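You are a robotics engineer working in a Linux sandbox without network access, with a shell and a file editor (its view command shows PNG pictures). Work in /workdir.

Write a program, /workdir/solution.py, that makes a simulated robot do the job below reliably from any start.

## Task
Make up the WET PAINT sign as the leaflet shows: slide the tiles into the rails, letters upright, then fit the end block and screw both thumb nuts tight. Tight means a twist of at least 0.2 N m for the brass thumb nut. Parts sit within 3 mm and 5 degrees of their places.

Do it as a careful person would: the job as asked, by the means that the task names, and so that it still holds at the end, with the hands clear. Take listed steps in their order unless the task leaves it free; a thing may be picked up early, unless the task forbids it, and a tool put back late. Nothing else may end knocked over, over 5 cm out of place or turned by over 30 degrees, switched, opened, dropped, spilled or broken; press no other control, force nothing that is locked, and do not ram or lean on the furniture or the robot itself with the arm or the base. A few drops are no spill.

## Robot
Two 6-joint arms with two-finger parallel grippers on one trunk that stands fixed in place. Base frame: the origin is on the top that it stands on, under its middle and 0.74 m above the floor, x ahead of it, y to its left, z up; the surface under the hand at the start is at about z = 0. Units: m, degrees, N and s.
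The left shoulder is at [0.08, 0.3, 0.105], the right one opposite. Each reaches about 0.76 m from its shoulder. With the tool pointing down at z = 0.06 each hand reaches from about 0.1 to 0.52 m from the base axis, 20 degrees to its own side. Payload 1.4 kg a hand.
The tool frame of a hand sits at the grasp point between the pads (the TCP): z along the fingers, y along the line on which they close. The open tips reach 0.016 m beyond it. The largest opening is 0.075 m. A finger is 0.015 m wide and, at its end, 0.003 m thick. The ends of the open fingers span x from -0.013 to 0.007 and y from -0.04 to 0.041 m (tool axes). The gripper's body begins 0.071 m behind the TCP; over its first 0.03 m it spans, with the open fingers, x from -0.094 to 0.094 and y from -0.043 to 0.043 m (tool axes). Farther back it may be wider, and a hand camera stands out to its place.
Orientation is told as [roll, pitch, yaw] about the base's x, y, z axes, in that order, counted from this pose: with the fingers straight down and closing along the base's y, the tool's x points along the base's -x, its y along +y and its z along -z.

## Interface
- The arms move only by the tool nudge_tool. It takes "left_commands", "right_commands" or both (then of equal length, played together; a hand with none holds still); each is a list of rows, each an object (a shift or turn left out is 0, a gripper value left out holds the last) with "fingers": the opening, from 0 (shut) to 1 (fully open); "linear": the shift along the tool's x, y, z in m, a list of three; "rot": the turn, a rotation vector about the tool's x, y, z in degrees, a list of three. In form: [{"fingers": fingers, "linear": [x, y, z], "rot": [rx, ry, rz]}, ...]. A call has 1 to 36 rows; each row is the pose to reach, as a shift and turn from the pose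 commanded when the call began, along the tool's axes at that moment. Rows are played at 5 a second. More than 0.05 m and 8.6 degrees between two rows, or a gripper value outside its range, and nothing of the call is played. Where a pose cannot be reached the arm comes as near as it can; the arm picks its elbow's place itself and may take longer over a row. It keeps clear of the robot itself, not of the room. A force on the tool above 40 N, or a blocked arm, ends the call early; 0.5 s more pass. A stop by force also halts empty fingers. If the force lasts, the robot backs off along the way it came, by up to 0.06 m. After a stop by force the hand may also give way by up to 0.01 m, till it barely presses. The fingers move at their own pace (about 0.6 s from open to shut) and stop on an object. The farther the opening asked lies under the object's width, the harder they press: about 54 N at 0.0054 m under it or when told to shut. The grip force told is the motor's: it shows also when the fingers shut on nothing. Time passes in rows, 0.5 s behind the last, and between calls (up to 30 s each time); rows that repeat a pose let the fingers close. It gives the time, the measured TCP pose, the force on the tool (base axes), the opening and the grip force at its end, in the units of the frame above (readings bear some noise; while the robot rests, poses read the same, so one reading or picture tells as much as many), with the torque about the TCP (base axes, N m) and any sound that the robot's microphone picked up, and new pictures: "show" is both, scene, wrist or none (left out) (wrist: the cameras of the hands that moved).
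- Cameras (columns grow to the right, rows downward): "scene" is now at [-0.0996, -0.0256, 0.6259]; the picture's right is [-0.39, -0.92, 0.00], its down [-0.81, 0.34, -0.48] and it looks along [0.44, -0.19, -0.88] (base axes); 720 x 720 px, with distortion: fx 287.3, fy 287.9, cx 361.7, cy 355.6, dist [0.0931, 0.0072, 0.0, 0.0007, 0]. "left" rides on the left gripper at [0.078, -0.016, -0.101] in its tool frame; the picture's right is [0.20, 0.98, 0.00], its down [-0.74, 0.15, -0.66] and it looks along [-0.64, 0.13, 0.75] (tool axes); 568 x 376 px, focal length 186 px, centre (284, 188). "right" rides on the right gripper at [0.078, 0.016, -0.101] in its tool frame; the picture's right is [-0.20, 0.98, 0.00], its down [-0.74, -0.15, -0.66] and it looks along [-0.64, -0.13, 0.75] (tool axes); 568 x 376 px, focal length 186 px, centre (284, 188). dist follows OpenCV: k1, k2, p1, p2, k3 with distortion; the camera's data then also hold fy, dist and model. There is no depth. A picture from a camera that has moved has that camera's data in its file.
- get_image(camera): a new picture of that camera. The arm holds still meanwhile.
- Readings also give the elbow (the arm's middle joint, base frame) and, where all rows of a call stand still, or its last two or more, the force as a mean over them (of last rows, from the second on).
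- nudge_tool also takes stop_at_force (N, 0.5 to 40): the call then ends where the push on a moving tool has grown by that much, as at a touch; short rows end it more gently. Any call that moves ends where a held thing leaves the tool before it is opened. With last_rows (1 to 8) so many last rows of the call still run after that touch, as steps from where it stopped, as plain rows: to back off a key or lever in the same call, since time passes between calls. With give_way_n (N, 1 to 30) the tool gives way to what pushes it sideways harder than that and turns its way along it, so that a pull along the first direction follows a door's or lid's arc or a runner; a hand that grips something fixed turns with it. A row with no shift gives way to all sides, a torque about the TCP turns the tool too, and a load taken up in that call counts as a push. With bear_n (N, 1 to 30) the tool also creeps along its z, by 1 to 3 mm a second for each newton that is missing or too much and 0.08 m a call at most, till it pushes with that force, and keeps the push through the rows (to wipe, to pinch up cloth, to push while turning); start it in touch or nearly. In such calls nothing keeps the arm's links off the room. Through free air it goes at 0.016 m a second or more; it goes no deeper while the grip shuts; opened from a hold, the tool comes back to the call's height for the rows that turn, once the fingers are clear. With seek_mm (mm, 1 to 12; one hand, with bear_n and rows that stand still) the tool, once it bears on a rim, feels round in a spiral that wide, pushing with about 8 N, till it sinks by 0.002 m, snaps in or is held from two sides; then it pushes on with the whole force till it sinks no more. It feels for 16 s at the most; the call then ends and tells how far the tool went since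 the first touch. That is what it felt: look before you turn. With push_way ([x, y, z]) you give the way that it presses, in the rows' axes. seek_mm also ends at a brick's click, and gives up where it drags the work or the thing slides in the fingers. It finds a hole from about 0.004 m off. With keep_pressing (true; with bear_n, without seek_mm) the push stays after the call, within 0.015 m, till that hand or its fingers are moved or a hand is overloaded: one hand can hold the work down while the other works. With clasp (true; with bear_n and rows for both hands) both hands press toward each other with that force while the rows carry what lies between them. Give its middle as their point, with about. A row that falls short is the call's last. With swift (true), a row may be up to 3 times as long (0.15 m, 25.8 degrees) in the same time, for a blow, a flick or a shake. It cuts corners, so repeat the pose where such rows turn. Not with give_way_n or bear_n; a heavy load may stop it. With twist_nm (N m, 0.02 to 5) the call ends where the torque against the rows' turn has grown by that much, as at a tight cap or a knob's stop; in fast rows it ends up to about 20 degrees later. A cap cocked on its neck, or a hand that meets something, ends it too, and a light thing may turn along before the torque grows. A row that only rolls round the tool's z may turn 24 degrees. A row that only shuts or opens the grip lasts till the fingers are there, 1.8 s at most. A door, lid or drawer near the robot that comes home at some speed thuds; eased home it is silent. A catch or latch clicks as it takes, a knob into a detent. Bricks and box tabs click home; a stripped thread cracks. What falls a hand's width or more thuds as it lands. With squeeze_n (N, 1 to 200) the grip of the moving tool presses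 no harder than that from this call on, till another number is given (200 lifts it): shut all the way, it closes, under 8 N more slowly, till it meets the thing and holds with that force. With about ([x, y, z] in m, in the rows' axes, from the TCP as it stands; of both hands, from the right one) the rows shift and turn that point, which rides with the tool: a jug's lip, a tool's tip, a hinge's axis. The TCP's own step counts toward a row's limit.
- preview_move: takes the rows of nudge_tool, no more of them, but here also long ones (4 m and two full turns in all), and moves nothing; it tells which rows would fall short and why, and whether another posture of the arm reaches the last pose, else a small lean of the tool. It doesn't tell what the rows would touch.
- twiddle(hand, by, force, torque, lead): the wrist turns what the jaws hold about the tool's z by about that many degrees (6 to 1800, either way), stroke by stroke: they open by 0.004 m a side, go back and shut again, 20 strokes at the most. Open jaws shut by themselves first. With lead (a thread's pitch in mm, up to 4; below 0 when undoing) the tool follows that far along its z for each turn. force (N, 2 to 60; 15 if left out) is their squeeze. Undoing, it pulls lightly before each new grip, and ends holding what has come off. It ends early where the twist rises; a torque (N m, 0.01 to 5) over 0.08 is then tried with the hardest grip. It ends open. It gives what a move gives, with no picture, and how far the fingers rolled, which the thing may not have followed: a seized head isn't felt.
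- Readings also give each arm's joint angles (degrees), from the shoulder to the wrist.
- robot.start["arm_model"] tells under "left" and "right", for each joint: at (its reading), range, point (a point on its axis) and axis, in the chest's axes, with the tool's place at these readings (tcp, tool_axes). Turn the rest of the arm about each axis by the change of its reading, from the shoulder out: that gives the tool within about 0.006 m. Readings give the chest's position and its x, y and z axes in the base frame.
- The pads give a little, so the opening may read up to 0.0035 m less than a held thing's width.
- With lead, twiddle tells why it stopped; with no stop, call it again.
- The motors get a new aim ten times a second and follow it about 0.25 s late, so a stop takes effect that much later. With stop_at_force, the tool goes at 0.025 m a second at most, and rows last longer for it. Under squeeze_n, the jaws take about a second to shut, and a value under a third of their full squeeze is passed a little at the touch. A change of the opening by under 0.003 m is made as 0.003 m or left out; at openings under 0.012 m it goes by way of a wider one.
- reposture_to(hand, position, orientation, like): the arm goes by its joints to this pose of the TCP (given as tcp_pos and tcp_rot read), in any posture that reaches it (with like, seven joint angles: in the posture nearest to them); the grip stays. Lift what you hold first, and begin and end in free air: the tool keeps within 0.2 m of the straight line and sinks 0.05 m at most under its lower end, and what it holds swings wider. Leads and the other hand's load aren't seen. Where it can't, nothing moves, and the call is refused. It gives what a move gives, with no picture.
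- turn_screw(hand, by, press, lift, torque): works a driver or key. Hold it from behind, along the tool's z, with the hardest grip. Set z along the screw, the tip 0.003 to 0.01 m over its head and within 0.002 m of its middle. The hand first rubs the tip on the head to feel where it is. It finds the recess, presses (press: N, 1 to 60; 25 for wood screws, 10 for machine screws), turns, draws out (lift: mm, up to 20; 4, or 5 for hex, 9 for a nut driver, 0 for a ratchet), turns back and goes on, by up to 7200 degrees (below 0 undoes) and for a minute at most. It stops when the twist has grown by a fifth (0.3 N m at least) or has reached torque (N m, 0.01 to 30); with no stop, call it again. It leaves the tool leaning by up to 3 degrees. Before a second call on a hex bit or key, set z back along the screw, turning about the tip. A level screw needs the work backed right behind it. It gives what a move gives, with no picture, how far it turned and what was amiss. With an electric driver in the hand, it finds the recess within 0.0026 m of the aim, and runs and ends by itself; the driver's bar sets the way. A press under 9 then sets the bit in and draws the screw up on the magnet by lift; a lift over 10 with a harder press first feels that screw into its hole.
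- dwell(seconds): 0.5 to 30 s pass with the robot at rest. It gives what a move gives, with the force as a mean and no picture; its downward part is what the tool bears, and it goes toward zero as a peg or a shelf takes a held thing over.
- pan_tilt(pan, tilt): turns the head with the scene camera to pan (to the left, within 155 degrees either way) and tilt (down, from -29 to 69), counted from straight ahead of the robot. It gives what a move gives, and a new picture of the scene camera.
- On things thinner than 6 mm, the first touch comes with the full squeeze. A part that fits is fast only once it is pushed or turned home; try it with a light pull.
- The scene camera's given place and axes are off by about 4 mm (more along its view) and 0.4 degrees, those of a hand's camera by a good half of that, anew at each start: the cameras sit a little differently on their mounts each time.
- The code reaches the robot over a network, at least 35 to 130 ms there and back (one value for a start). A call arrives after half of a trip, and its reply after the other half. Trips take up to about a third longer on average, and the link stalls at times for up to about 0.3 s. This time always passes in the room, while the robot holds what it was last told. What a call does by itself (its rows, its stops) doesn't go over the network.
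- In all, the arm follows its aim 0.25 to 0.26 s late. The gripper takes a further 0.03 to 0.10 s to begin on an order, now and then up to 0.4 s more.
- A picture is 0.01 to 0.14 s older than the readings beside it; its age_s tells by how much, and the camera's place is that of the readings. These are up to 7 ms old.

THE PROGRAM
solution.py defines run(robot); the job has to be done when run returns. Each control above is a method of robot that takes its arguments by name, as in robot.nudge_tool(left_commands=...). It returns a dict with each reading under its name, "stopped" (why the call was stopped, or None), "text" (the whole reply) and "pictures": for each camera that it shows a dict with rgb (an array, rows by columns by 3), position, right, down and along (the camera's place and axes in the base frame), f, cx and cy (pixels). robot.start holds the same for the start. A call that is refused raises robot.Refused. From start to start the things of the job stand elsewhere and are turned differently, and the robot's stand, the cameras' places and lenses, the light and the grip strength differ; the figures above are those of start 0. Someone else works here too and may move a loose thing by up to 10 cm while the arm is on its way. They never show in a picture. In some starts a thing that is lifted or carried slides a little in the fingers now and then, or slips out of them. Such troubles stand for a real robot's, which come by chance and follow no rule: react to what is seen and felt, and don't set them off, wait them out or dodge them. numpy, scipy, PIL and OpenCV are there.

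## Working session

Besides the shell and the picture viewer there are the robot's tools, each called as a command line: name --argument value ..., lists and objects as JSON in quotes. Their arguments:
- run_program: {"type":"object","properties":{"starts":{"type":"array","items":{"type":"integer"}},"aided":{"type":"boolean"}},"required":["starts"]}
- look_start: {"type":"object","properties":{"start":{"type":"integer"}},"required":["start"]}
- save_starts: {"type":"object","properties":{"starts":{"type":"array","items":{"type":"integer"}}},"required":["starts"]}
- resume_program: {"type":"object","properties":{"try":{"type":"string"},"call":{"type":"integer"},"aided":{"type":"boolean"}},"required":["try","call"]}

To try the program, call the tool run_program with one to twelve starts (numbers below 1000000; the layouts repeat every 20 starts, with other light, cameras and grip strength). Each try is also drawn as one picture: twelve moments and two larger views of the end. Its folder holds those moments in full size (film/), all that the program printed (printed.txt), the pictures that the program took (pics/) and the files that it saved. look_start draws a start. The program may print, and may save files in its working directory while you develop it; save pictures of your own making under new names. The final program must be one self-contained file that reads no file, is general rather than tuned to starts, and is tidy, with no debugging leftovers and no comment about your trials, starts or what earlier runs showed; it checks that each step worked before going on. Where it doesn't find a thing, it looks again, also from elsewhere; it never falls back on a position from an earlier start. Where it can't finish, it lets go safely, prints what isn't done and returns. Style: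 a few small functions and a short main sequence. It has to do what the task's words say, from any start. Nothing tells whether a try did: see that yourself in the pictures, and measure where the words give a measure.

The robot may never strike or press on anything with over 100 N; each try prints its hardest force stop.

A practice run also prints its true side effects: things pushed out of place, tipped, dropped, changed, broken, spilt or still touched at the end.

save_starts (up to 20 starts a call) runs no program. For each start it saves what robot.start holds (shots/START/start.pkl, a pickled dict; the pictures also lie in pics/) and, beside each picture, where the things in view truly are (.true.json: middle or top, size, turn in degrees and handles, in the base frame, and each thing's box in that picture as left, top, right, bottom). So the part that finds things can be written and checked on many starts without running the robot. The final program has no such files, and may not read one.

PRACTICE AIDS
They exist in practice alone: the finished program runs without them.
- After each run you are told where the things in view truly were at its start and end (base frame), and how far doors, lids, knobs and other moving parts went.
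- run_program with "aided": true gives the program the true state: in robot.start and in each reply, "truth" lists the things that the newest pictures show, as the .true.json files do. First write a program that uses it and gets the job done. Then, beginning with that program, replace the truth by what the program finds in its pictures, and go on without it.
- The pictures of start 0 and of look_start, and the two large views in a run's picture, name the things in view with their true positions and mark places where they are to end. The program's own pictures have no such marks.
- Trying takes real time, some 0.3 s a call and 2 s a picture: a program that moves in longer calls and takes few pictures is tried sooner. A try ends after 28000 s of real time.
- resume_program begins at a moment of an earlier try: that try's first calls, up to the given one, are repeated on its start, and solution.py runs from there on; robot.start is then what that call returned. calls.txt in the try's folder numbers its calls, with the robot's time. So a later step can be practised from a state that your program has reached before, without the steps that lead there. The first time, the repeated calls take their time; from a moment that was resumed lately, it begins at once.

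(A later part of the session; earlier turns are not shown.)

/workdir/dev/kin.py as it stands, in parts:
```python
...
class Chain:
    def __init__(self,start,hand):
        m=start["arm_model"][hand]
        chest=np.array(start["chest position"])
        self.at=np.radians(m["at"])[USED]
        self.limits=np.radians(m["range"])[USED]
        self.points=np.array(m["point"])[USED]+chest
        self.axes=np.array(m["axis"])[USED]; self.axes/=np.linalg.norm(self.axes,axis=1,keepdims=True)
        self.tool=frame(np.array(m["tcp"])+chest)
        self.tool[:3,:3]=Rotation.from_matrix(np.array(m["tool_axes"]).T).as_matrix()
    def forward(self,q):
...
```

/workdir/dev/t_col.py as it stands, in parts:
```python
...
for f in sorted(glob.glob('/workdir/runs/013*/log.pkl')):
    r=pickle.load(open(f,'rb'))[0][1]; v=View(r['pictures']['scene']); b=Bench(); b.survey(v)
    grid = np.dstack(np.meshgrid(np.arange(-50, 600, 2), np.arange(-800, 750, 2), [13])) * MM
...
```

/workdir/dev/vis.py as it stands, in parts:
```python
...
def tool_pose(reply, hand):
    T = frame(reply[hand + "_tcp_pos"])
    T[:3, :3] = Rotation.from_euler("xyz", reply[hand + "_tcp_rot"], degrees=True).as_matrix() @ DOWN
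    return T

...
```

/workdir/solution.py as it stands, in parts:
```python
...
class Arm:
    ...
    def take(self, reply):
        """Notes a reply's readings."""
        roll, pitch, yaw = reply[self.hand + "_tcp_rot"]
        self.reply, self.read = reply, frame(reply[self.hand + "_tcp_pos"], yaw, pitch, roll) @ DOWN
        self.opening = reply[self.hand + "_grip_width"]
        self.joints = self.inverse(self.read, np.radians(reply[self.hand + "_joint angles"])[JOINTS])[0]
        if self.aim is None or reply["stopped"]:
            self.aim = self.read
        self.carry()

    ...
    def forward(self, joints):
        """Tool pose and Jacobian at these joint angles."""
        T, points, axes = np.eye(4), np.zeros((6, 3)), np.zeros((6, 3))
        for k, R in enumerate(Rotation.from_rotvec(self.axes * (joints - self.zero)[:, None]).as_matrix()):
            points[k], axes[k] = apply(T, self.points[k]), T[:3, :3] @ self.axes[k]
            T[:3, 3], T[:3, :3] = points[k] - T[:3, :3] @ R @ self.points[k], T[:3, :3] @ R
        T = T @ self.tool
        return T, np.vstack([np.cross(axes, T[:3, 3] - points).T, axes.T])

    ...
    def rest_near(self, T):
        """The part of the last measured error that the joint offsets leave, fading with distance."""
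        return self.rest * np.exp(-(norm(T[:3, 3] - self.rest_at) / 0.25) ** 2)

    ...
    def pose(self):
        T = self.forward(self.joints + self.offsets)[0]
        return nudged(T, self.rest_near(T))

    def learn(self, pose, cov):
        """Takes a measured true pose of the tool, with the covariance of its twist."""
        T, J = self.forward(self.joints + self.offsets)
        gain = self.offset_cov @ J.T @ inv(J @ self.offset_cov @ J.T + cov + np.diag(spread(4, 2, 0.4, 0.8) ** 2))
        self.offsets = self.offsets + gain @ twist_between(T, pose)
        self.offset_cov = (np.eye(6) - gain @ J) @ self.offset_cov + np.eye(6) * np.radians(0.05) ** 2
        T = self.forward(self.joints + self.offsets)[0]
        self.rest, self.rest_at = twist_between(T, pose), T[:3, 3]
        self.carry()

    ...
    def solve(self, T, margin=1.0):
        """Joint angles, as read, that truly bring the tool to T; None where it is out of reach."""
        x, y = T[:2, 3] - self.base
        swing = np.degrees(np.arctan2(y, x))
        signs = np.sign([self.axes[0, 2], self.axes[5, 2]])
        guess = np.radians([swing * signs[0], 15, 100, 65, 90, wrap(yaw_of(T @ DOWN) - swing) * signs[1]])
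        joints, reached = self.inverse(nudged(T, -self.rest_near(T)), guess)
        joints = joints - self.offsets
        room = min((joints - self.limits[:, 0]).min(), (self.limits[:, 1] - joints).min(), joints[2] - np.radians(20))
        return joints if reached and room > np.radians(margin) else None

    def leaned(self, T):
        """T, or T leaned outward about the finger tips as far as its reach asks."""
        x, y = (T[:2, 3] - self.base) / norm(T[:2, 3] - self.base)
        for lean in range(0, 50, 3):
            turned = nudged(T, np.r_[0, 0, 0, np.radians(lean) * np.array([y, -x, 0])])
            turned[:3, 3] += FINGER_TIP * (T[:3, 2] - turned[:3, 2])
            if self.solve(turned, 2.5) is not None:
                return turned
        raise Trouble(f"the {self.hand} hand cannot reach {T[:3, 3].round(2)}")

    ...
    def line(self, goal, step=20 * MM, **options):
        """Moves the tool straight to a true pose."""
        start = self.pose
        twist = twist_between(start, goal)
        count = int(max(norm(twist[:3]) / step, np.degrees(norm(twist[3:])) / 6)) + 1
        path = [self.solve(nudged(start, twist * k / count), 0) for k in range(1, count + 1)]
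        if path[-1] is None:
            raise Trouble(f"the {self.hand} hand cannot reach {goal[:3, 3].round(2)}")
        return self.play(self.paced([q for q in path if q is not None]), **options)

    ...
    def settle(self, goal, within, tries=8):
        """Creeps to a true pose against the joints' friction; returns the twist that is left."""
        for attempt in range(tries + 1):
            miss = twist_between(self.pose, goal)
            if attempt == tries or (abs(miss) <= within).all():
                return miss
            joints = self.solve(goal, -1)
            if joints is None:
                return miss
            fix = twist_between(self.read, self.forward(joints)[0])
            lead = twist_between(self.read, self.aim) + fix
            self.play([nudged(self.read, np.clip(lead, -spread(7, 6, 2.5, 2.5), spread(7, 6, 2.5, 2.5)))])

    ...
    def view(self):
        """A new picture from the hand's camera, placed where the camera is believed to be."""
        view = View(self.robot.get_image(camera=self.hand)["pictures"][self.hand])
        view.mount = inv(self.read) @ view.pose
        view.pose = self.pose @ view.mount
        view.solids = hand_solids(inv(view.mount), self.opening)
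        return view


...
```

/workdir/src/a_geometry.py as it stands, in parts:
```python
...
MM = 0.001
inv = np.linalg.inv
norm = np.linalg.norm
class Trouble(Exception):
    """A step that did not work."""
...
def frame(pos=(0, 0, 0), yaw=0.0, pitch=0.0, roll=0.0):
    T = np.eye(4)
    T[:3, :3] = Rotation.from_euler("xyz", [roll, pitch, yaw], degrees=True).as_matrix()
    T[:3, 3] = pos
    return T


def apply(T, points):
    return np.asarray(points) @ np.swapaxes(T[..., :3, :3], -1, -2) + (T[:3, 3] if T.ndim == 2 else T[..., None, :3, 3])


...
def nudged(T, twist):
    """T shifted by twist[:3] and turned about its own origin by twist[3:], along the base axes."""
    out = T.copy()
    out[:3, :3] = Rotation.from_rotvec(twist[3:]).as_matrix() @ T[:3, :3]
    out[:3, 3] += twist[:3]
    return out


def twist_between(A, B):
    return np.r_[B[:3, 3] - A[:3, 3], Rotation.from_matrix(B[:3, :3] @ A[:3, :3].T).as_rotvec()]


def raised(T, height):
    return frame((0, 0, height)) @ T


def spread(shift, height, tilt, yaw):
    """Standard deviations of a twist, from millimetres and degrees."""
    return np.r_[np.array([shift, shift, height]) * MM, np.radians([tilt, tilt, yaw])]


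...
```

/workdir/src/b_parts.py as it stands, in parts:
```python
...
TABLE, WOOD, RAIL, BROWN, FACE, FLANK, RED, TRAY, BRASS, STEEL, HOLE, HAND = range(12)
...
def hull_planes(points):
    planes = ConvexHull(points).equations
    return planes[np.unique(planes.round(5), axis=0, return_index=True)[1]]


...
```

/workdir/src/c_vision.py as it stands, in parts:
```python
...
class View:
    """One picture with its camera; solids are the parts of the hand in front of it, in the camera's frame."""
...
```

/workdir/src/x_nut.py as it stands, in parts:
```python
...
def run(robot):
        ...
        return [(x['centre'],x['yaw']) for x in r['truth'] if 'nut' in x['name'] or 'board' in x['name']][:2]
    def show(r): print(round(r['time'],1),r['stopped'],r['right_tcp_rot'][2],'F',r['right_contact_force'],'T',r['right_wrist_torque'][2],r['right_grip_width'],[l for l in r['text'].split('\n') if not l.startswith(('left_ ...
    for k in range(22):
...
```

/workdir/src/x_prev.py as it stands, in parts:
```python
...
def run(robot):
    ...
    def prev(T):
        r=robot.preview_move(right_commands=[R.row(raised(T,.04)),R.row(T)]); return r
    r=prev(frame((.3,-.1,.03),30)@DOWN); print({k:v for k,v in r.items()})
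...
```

```bash
cd /workdir && cat > src/e_arm.py <<'EOF'


# ---------------------------------------------------------------- the arms

DOWN = np.diag([-1.0, 1, -1, 1])
JOINTS = [0, 1, 3, 4, 5, 6]
FULL_OPENING, FINGER_TIP, CARRY_HEIGHT = 75 * MM, 16 * MM, 70 * MM
SHOULDER_OUT, UPPER_ARM, FOREARM, WRIST_LINK, FOREARM_SET = 0.02, 0.264, 0.2523, 0.0741, np.radians(13.74)
WRIST_IN_TOOL = np.array([-0.044, 0, -0.1663, 1])


def hand_solids(tool_in_camera, opening):
    parts = [[(x, y, z) for x in (-40, 22) for y in (-48, 48) for z in (-69, -170)]]
    for side in (-1, 1):
        rings = (((-8, 8), (-1.5, 4), 18), ((-24, 20), (-1.5, 24), -70))
        parts.append([(x, side * (opening / 2 / MM + y), z) for xs, ys, z in rings for x in xs for y in ys])
    return [(hull_planes(apply(tool_in_camera, np.array(part) * MM)), HAND, HAND) for part in parts]


class Linkage:
    """The geometry of one arm, and what its camera has taught about the errors of its readings."""

    def __init__(self, start, hand):
        model, chest = start["arm_model"][hand], np.array(start["chest position"])
        self.hand, self.outward = hand, 1 if hand == "left" else -1
        self.zero, self.limits = np.radians(model["at"])[JOINTS], np.radians(model["range"])[JOINTS]
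        self.limits[2, 0] = np.radians(20)
        self.points, self.axes = np.array(model["point"])[JOINTS] + chest, np.array(model["axis"])[JOINTS]
        self.axes /= norm(self.axes, axis=1, keepdims=True)
        self.tool = frame(np.array(model["tcp"]) + chest)
        self.tool[:3, :3] = Rotation.from_matrix(np.array(model["tool_axes"]).T).as_matrix()
        self.base = self.points[0, :2]
        self.offsets, self.offset_cov = np.zeros(6), np.diag(np.radians([1.2, 2, 2, 2.5, 2, 2.5]) ** 2)
        self.rest, self.rest_at = np.zeros(6), np.zeros(3)

    def forward(self, joints):
        """Tool pose and Jacobian at these joint angles."""
        T, points, axes = np.eye(4), np.zeros((6, 3)), np.zeros((6, 3))
        for k, R in enumerate(Rotation.from_rotvec(self.axes * (joints - self.zero)[:, None]).as_matrix()):
            points[k], axes[k] = apply(T, self.points[k]), T[:3, :3] @ self.axes[k]
            T[:3, 3], T[:3, :3] = points[k] - T[:3, :3] @ R @ self.points[k], T[:3, :3] @ R
        T = T @ self.tool
        return T, np.vstack([np.cross(axes, T[:3, 3] - points).T, axes.T])

    def posture(self, T):
        """Rough joint angles for any array of tool poses; the elbow stays straight where they are too far."""
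        x, y, z = np.moveaxis(T[..., :3, :] @ WRIST_IN_TOOL - (*self.base, self.points[1, 2]), -1, 0)
        swing = np.arctan2(y, x)
        cos, sin = np.cos(swing)[..., None], np.sin(swing)[..., None]
        ahead, aside = cos * T[..., 0, :3] + sin * T[..., 1, :3], cos * T[..., 1, :3] - sin * T[..., 0, :3]
        dip = np.arctan2(-T[..., 2, 2], ahead[..., 2])
        out, up = np.hypot(x, y) - SHOULDER_OUT - WRIST_LINK * np.cos(dip), z + WRIST_LINK * np.sin(dip)
        bend = np.arccos(np.clip((out ** 2 + up ** 2 - UPPER_ARM ** 2 - FOREARM ** 2) / (2 * UPPER_ARM * FOREARM), -1, 1))
        upper = np.arctan2(up, out) + np.arctan2(FOREARM * np.sin(bend), UPPER_ARM + FOREARM * np.cos(bend))
        return np.stack([swing, np.pi / 2 - upper, bend + FOREARM_SET, dip + upper - bend - FOREARM_SET,
                         np.pi / 2 - np.arcsin(aside[..., 2]), np.arctan2(aside[..., 0], aside[..., 1])], -1)

    def inverse(self, T):
        """Exact joint angles for one tool pose."""
        joints = self.posture(T)
        for _ in range(3 if joints[2] > self.limits[2, 0] else 0):
            there, J = self.forward(joints)
            joints = joints + np.linalg.solve(J, twist_between(there, T))
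        return joints

    def room(self, joints):
        """Degrees left to the nearest end of a joint."""
        return np.degrees(np.minimum(joints - self.limits[:, 0], self.limits[:, 1] - joints).min(-1))

    def strain(self, T):
        """How hard true tool poses are for the arm: 0 in easy reach, infinite out of it."""
        room = self.room(self.posture(T) - self.offsets)
        return np.where(room > 2.5, (np.maximum(14 - room, 0) / 4) ** 2, np.inf)

    def rest_near(self, T):
        """The part of the last measured error that the joint offsets leave, fading with distance."""
        return self.rest * np.exp(-(norm(T[:3, 3] - self.rest_at) / 0.25) ** 2)

    def truly(self, joints):
        """The true pose of the tool where the motors read these angles."""
        T = self.forward(joints + self.offsets)[0]
        return nudged(T, self.rest_near(T))

    def solve(self, T):
        """The angles that the motors read where the tool truly is at T."""
        return self.inverse(nudged(T, -self.rest_near(T))) - self.offsets

    def learn(self, joints, pose, cov):
        """Takes a measured true pose of the tool, with the covariance of its twist."""
        T, J = self.forward(joints + self.offsets)
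        gain = self.offset_cov @ J.T @ inv(J @ self.offset_cov @ J.T + cov + np.diag(spread(4, 2, 0.4, 0.8) ** 2))
        self.offsets = self.offsets + gain @ twist_between(T, pose)
        self.offset_cov = (np.eye(6) - gain @ J) @ self.offset_cov + np.eye(6) * np.radians(0.05) ** 2
        T = self.forward(joints + self.offsets)[0]
        self.rest, self.rest_at = twist_between(T, pose), T[:3, 3]

    def doubt(self, joints):
        J = self.forward(joints)[1]
        return np.sqrt(np.diag(J @ self.offset_cov @ J.T) + spread(4, 3, 0.5, 1) ** 2)

    def leaned(self, T):
        """T, or T leaned about the finger tips as far as the arm's reach asks."""
        swing = self.posture(T)[0]
        for lean in np.radians(np.arange(0, 50, 2)):
            turned = nudged(T, lean * np.array([0, 0, 0, np.sin(swing), -np.cos(swing), 0]))
            turned[:3, 3] += FINGER_TIP * (T[:3, 2] - turned[:3, 2])
            if self.room(self.posture(turned) - self.offsets) > 2:
                return turned
        raise Trouble(f"the {self.hand} hand cannot reach {T[:3, 3].round(2)}")

    def around(self, swing, radius, height, roll=0):
        """An upright tool pose, with the wrist at this swing and radius about the arm's base."""
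        wrist = frame((*self.base, height), swing) @ frame((radius, 0, 0), roll) @ DOWN
        return self.leaned(wrist @ frame((-WRIST_IN_TOOL[0], 0, 0)))

    def gate(self, T):
        """A pose near T from which the hand can swing and roll clear of the mast and of its own shoulder."""
        swing = np.degrees(self.posture(T)[0])
        radius = norm((T @ WRIST_IN_TOOL)[:2] - self.base)
        clear = self.outward * max(self.outward * swing, -55)
        return frame((*self.base, 0), clear) @ frame((max(0.25 - radius, 0), 0, 0)) @ inv(frame((*self.base, 0), swing)) @ T


class Arm(Linkage):
    """One arm, moved in true poses. held is the part in its hand, grip the tool's pose in that part's frame."""

    def __init__(self, robot, hand):
        super().__init__(robot.start, hand)
        self.robot, self.held, self.grip, self.parked = robot, None, None, False
        self.take(robot.start)
        self.aim = self.read

    def take(self, reply):
        """Notes a reply's readings."""
        roll, pitch, yaw = reply[self.hand + "_tcp_rot"]
        self.read = frame(reply[self.hand + "_tcp_pos"], yaw, pitch, roll) @ DOWN
        self.opening, self.twist = reply[self.hand + "_grip_width"], reply[self.hand + "_wrist_torque"][2]
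        self.joints = self.inverse(self.read)
        self.carry()

    def carry(self):
        self.pose = self.truly(self.joints)
        if self.held:
            self.held.pose = self.pose @ inv(self.grip)

    def rows(self, aims):
        steps = [twist_between(np.eye(4), inv(self.aim) @ aim) for aim in aims]
        return [{"linear": step[:3].tolist(), "rot": np.degrees(step[3:]).tolist()} for step in steps]

    def play(self, aims, opening=None, **options):
        """Commands a list of poses, as read. Tells whether a twist stopped them; any other stop is Trouble."""
        for first in range(0, len(aims), 36):
            part = aims[first:first + 36]
            fingers = {} if opening is None else {"fingers": float(np.clip(opening / FULL_OPENING, 0, 1))}
            reply = self.robot.nudge_tool(**{self.hand + "_commands": [dict(row, **fingers) for row in self.rows(part)]}, **options)
            self.take(reply)
            self.aim = self.read if reply["stopped"] or "out of reach" in reply["text"] else part[-1]
            if self.held and self.opening < self.held.shape.size[0] - 6 * MM:
                self.held = None
                raise Trouble(f"a part slipped out of the {self.hand} hand")
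            if reply["stopped"] and "twist_nm" in options and "torque grew" in reply["stopped"]:
                return True
            if reply["stopped"]:
                raise Trouble(reply["stopped"])
        return False

    def follow(self, goals, step=30 * MM, turn=5.5, **options):
        """Goes through true poses, the joints turning evenly between them and the height changing evenly too."""
        aims, last = [], self.joints
        for goal in goals:
            joints = self.solve(goal)
            if self.room(joints) < -1:
                raise Trouble(f"the {self.hand} hand cannot reach {goal[:3, 3].round(2)}")
            way = np.array([self.forward(q)[0] for q in np.linspace(last, joints, 7)])
            steps = np.array([twist_between(a, b) for a, b in zip(way, way[1:])])
            count = int(6 * max(norm(steps[:, :3], axis=1).max() / step, np.degrees(norm(steps[:, 3:], axis=1).max()) / turn)) + 1
            for share in np.arange(1, count + 1) / count:
                aims.append(self.forward(last + (joints - last) * share)[0])
                aims[-1][2, 3] = way[0, 2, 3] + (way[-1, 2, 3] - way[0, 2, 3]) * share
            last = joints
        return self.play(aims, **options)

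    def line(self, goal, step=10 * MM, **options):
        """Moves the tool straight to a true pose."""
        twist = twist_between(self.pose, goal)
        count = int(norm(twist[:3]) / step) + 1
        return self.follow([nudged(self.pose, twist * k / count) for k in range(1, count + 1)], **options)

    def rise(self, height):
        self.line(self.leaned(raised(self.pose, height)))

    def settle(self, goal, within, tries=8):
        """Creeps to a true pose against the joints' friction; returns the twist that is left."""
        most = spread(6, 6, 2, 2)
        for _ in range(tries):
            if (abs(twist_between(self.pose, goal)) <= within).all():
                break
            lead = twist_between(self.read, self.aim) + 0.9 * twist_between(self.read, self.forward(self.solve(goal))[0])
            self.play([nudged(self.read, np.clip(lead, -most, most))])
        return twist_between(self.pose, goal)

    def fingers(self, opening):
        self.play([self.aim], opening)

    def travel(self, goal, **options):
        """Goes over everything on the table to a true pose."""
        start = self.around(0, 0.25, 0.16) if self.parked else self.pose
        start, end = (self.leaned(raised(T, max(CARRY_HEIGHT - T[2, 3], 0))) for T in (start, goal))
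        way = [self.around(100 * self.outward, 0.25, 0.16)] if self.parked else []
        near = abs(self.posture(start) - self.posture(end)).max() < np.radians(20)
        way += [start] + ([] if near else [self.leaned(self.gate(T)) for T in (start, end)]) + [end, goal]
        self.parked = False
        self.follow(way, **options)

    def park(self):
        """Swings out to the side, clear of the other arm and of the scene camera's view."""
        if not self.parked:
            start = self.leaned(raised(self.pose, max(CARRY_HEIGHT - self.pose[2, 3], 0)))
            swing = self.outward * max(self.outward * np.degrees(self.joints[0]), -55)
            self.follow([start, self.leaned(self.gate(start)), self.around(swing, 0.25, 0.16),
                         self.around(100 * self.outward, 0.25, 0.16), self.around(100 * self.outward, 0.31, 0.16)])
            self.parked = True

    def can(self, poses):
        """Whether the robot itself is out of the way at these true poses, and some millimetres round them."""
        shifts = [frame((x * 7 * MM, y * 7 * MM, 0)) for x, y in ((1, 0), (0, 1), (-1, 0), (0, -1))]
        way = [self.around(0, 0.25, 0.16)] if self.parked else [self.gate(self.pose)]
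        way += [self.gate(poses[0])] + [shifts[k % 4] @ T for k, T in enumerate(np.repeat(poses, 4 if len(poses) < 5 else 2, 0))]
        rows = self.rows([self.forward(self.solve(T))[0] for T in way])
        return "robot" not in self.robot.preview_move(**{self.hand + "_commands": rows})["text"]

    def view(self):
        """A new picture from the hand's camera, placed where the camera is believed to be."""
        reply = self.robot.get_image(camera=self.hand)
        self.take(reply)
        view = View(reply["pictures"][self.hand])
        view.mount = inv(self.read) @ view.pose
        view.pose = self.pose @ view.mount
        view.solids = hand_solids(inv(view.mount), self.opening)
        return view
EOF
cat > dev/t_ik.py <<'EOF'
import sys,pickle,glob,time
exec(''.join(open('/workdir/src/'+f).read() for f in ('a_geometry.py','b_parts.py','c_vision.py','d_find.py','e_arm.py')))
np.set_printoptions(precision=2,suppress=True,linewidth=200)
for n in (0,13):
  s=pickle.load(open(f'/workdir/shots/{n}/start.pkl','rb'))
  for h in ('left','right'):
    L=Linkage(s,h); rng=np.random.default_rng(0); E=[];E2=[]
    for k in range(50):
        q=np.radians([0,20,90,70,90,0]+rng.uniform(-1,1,6)*[80,20,40,15,25,110]); T=L.forward(q)[0]
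        E.append(np.degrees(L.posture(T)-q)); E2.append(np.degrees(L.inverse(T)-q))
    print(np.abs(E).max(0),np.abs(E2).max())
r=pickle.load(open('/workdir/runs/013_start22/log.pkl','rb'))[3][1]; print(list(r))
EOF
python3 dev/t_ik.py
```

```text
[158.07   0.03   0.05   0.06  49.36 219.88] 14209.232714925693
[0.01 0.06 0.06 0.05 0.01 0.02] 1.9719439025073803e-13
[158.09   0.03   0.06   0.07  49.37 219.87] 11658.047101251348
[0.02 0.05 0.06 0.06 0.02 0.01] 1.6538884343610288e-13
['stopped', 'text', 'taken', 'truth', 'pictures']
```

```bash
cd /workdir && python3 - <<'EOF'
p='src/e_arm.py'; s=open(p).read()
s=s.replace('self.hand, self.outward = hand, 1 if hand == "left" else -1','self.hand, self.inward = hand, 1 if hand == "right" else -1')
s=s.replace("""        return np.stack([swing, np.pi / 2 - upper, bend + FOREARM_SET, dip + upper - bend - FOREARM_SET,
                         np.pi / 2 - np.arcsin(aside[..., 2]), np.arctan2(aside[..., 0], aside[..., 1])], -1)
""","""        tip, roll = np.arcsin(aside[..., 2]), np.arctan2(aside[..., 0], aside[..., 1])
        return np.stack([self.inward * swing, np.pi / 2 - upper, bend + FOREARM_SET, dip + upper - bend - FOREARM_SET,
                         np.pi / 2 - self.inward * tip, self.inward * roll], -1)
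""")
s=s.replace("""        swing = self.posture(T)[0]
        for lean""","""        swing = self.inward * self.posture(T)[0]
        for lean""")
s=s.replace('''"""An upright tool pose, with the wrist at this swing and radius about the arm's base."""
        wrist = frame((*self.base, height), swing)''','''"""An upright tool pose, with the wrist at this radius from the arm's base, swung toward the mast."""
        wrist = frame((*self.base, height), self.inward * swing)''')
s=s.replace("""        swing = np.degrees(self.posture(T)[0])
        radius = norm((T @ WRIST_IN_TOOL)[:2] - self.base)
        clear = self.outward * max(self.outward * swing, -55)
        return frame((*self.base, 0), clear) @ frame((max(0.25 - radius, 0), 0, 0)) @ inv(frame((*self.base, 0), swing)) @ T
""","""        swing, radius = np.degrees(self.posture(T)[0]), norm((T @ WRIST_IN_TOOL)[:2] - self.base)
        now, clear = (frame((*self.base, 0), self.inward * angle) for angle in (swing, min(swing, 55)))
        return self.leaned(clear @ frame((max(0.25 - radius, 0), 0, 0)) @ inv(now) @ T)
""")
s=s.replace("100 * self.outward","-100").replace("self.leaned(self.gate(T))","self.gate(T)").replace("self.leaned(self.gate(start))","self.gate(start)")
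s=s.replace("swing = self.outward * max(self.outward * np.degrees(self.joints[0]), -55)","swing = min(np.degrees(self.joints[0]), 55)")
s=s.replace("""        reply = self.robot.get_image(camera=self.hand)
        self.take(reply)
        view = View(reply["pictures"][self.hand])
""","""        view = View(self.robot.get_image(camera=self.hand)["pictures"][self.hand])
""")
open(p,'w').write(s)
EOF
python3 dev/t_ik.py
```

```text
[0.02 0.03 0.05 0.06 0.02 0.02] 1.6538884343610288e-13
[0.01 0.06 0.06 0.05 0.01 0.02] 1.9719439025073803e-13
[0.02 0.03 0.06 0.07 0.02 0.01] 2.2263882770244617e-13
[0.02 0.05 0.06 0.06 0.02 0.01] 1.6538884343610288e-13
['stopped', 'text', 'taken', 'truth', 'pictures']
```

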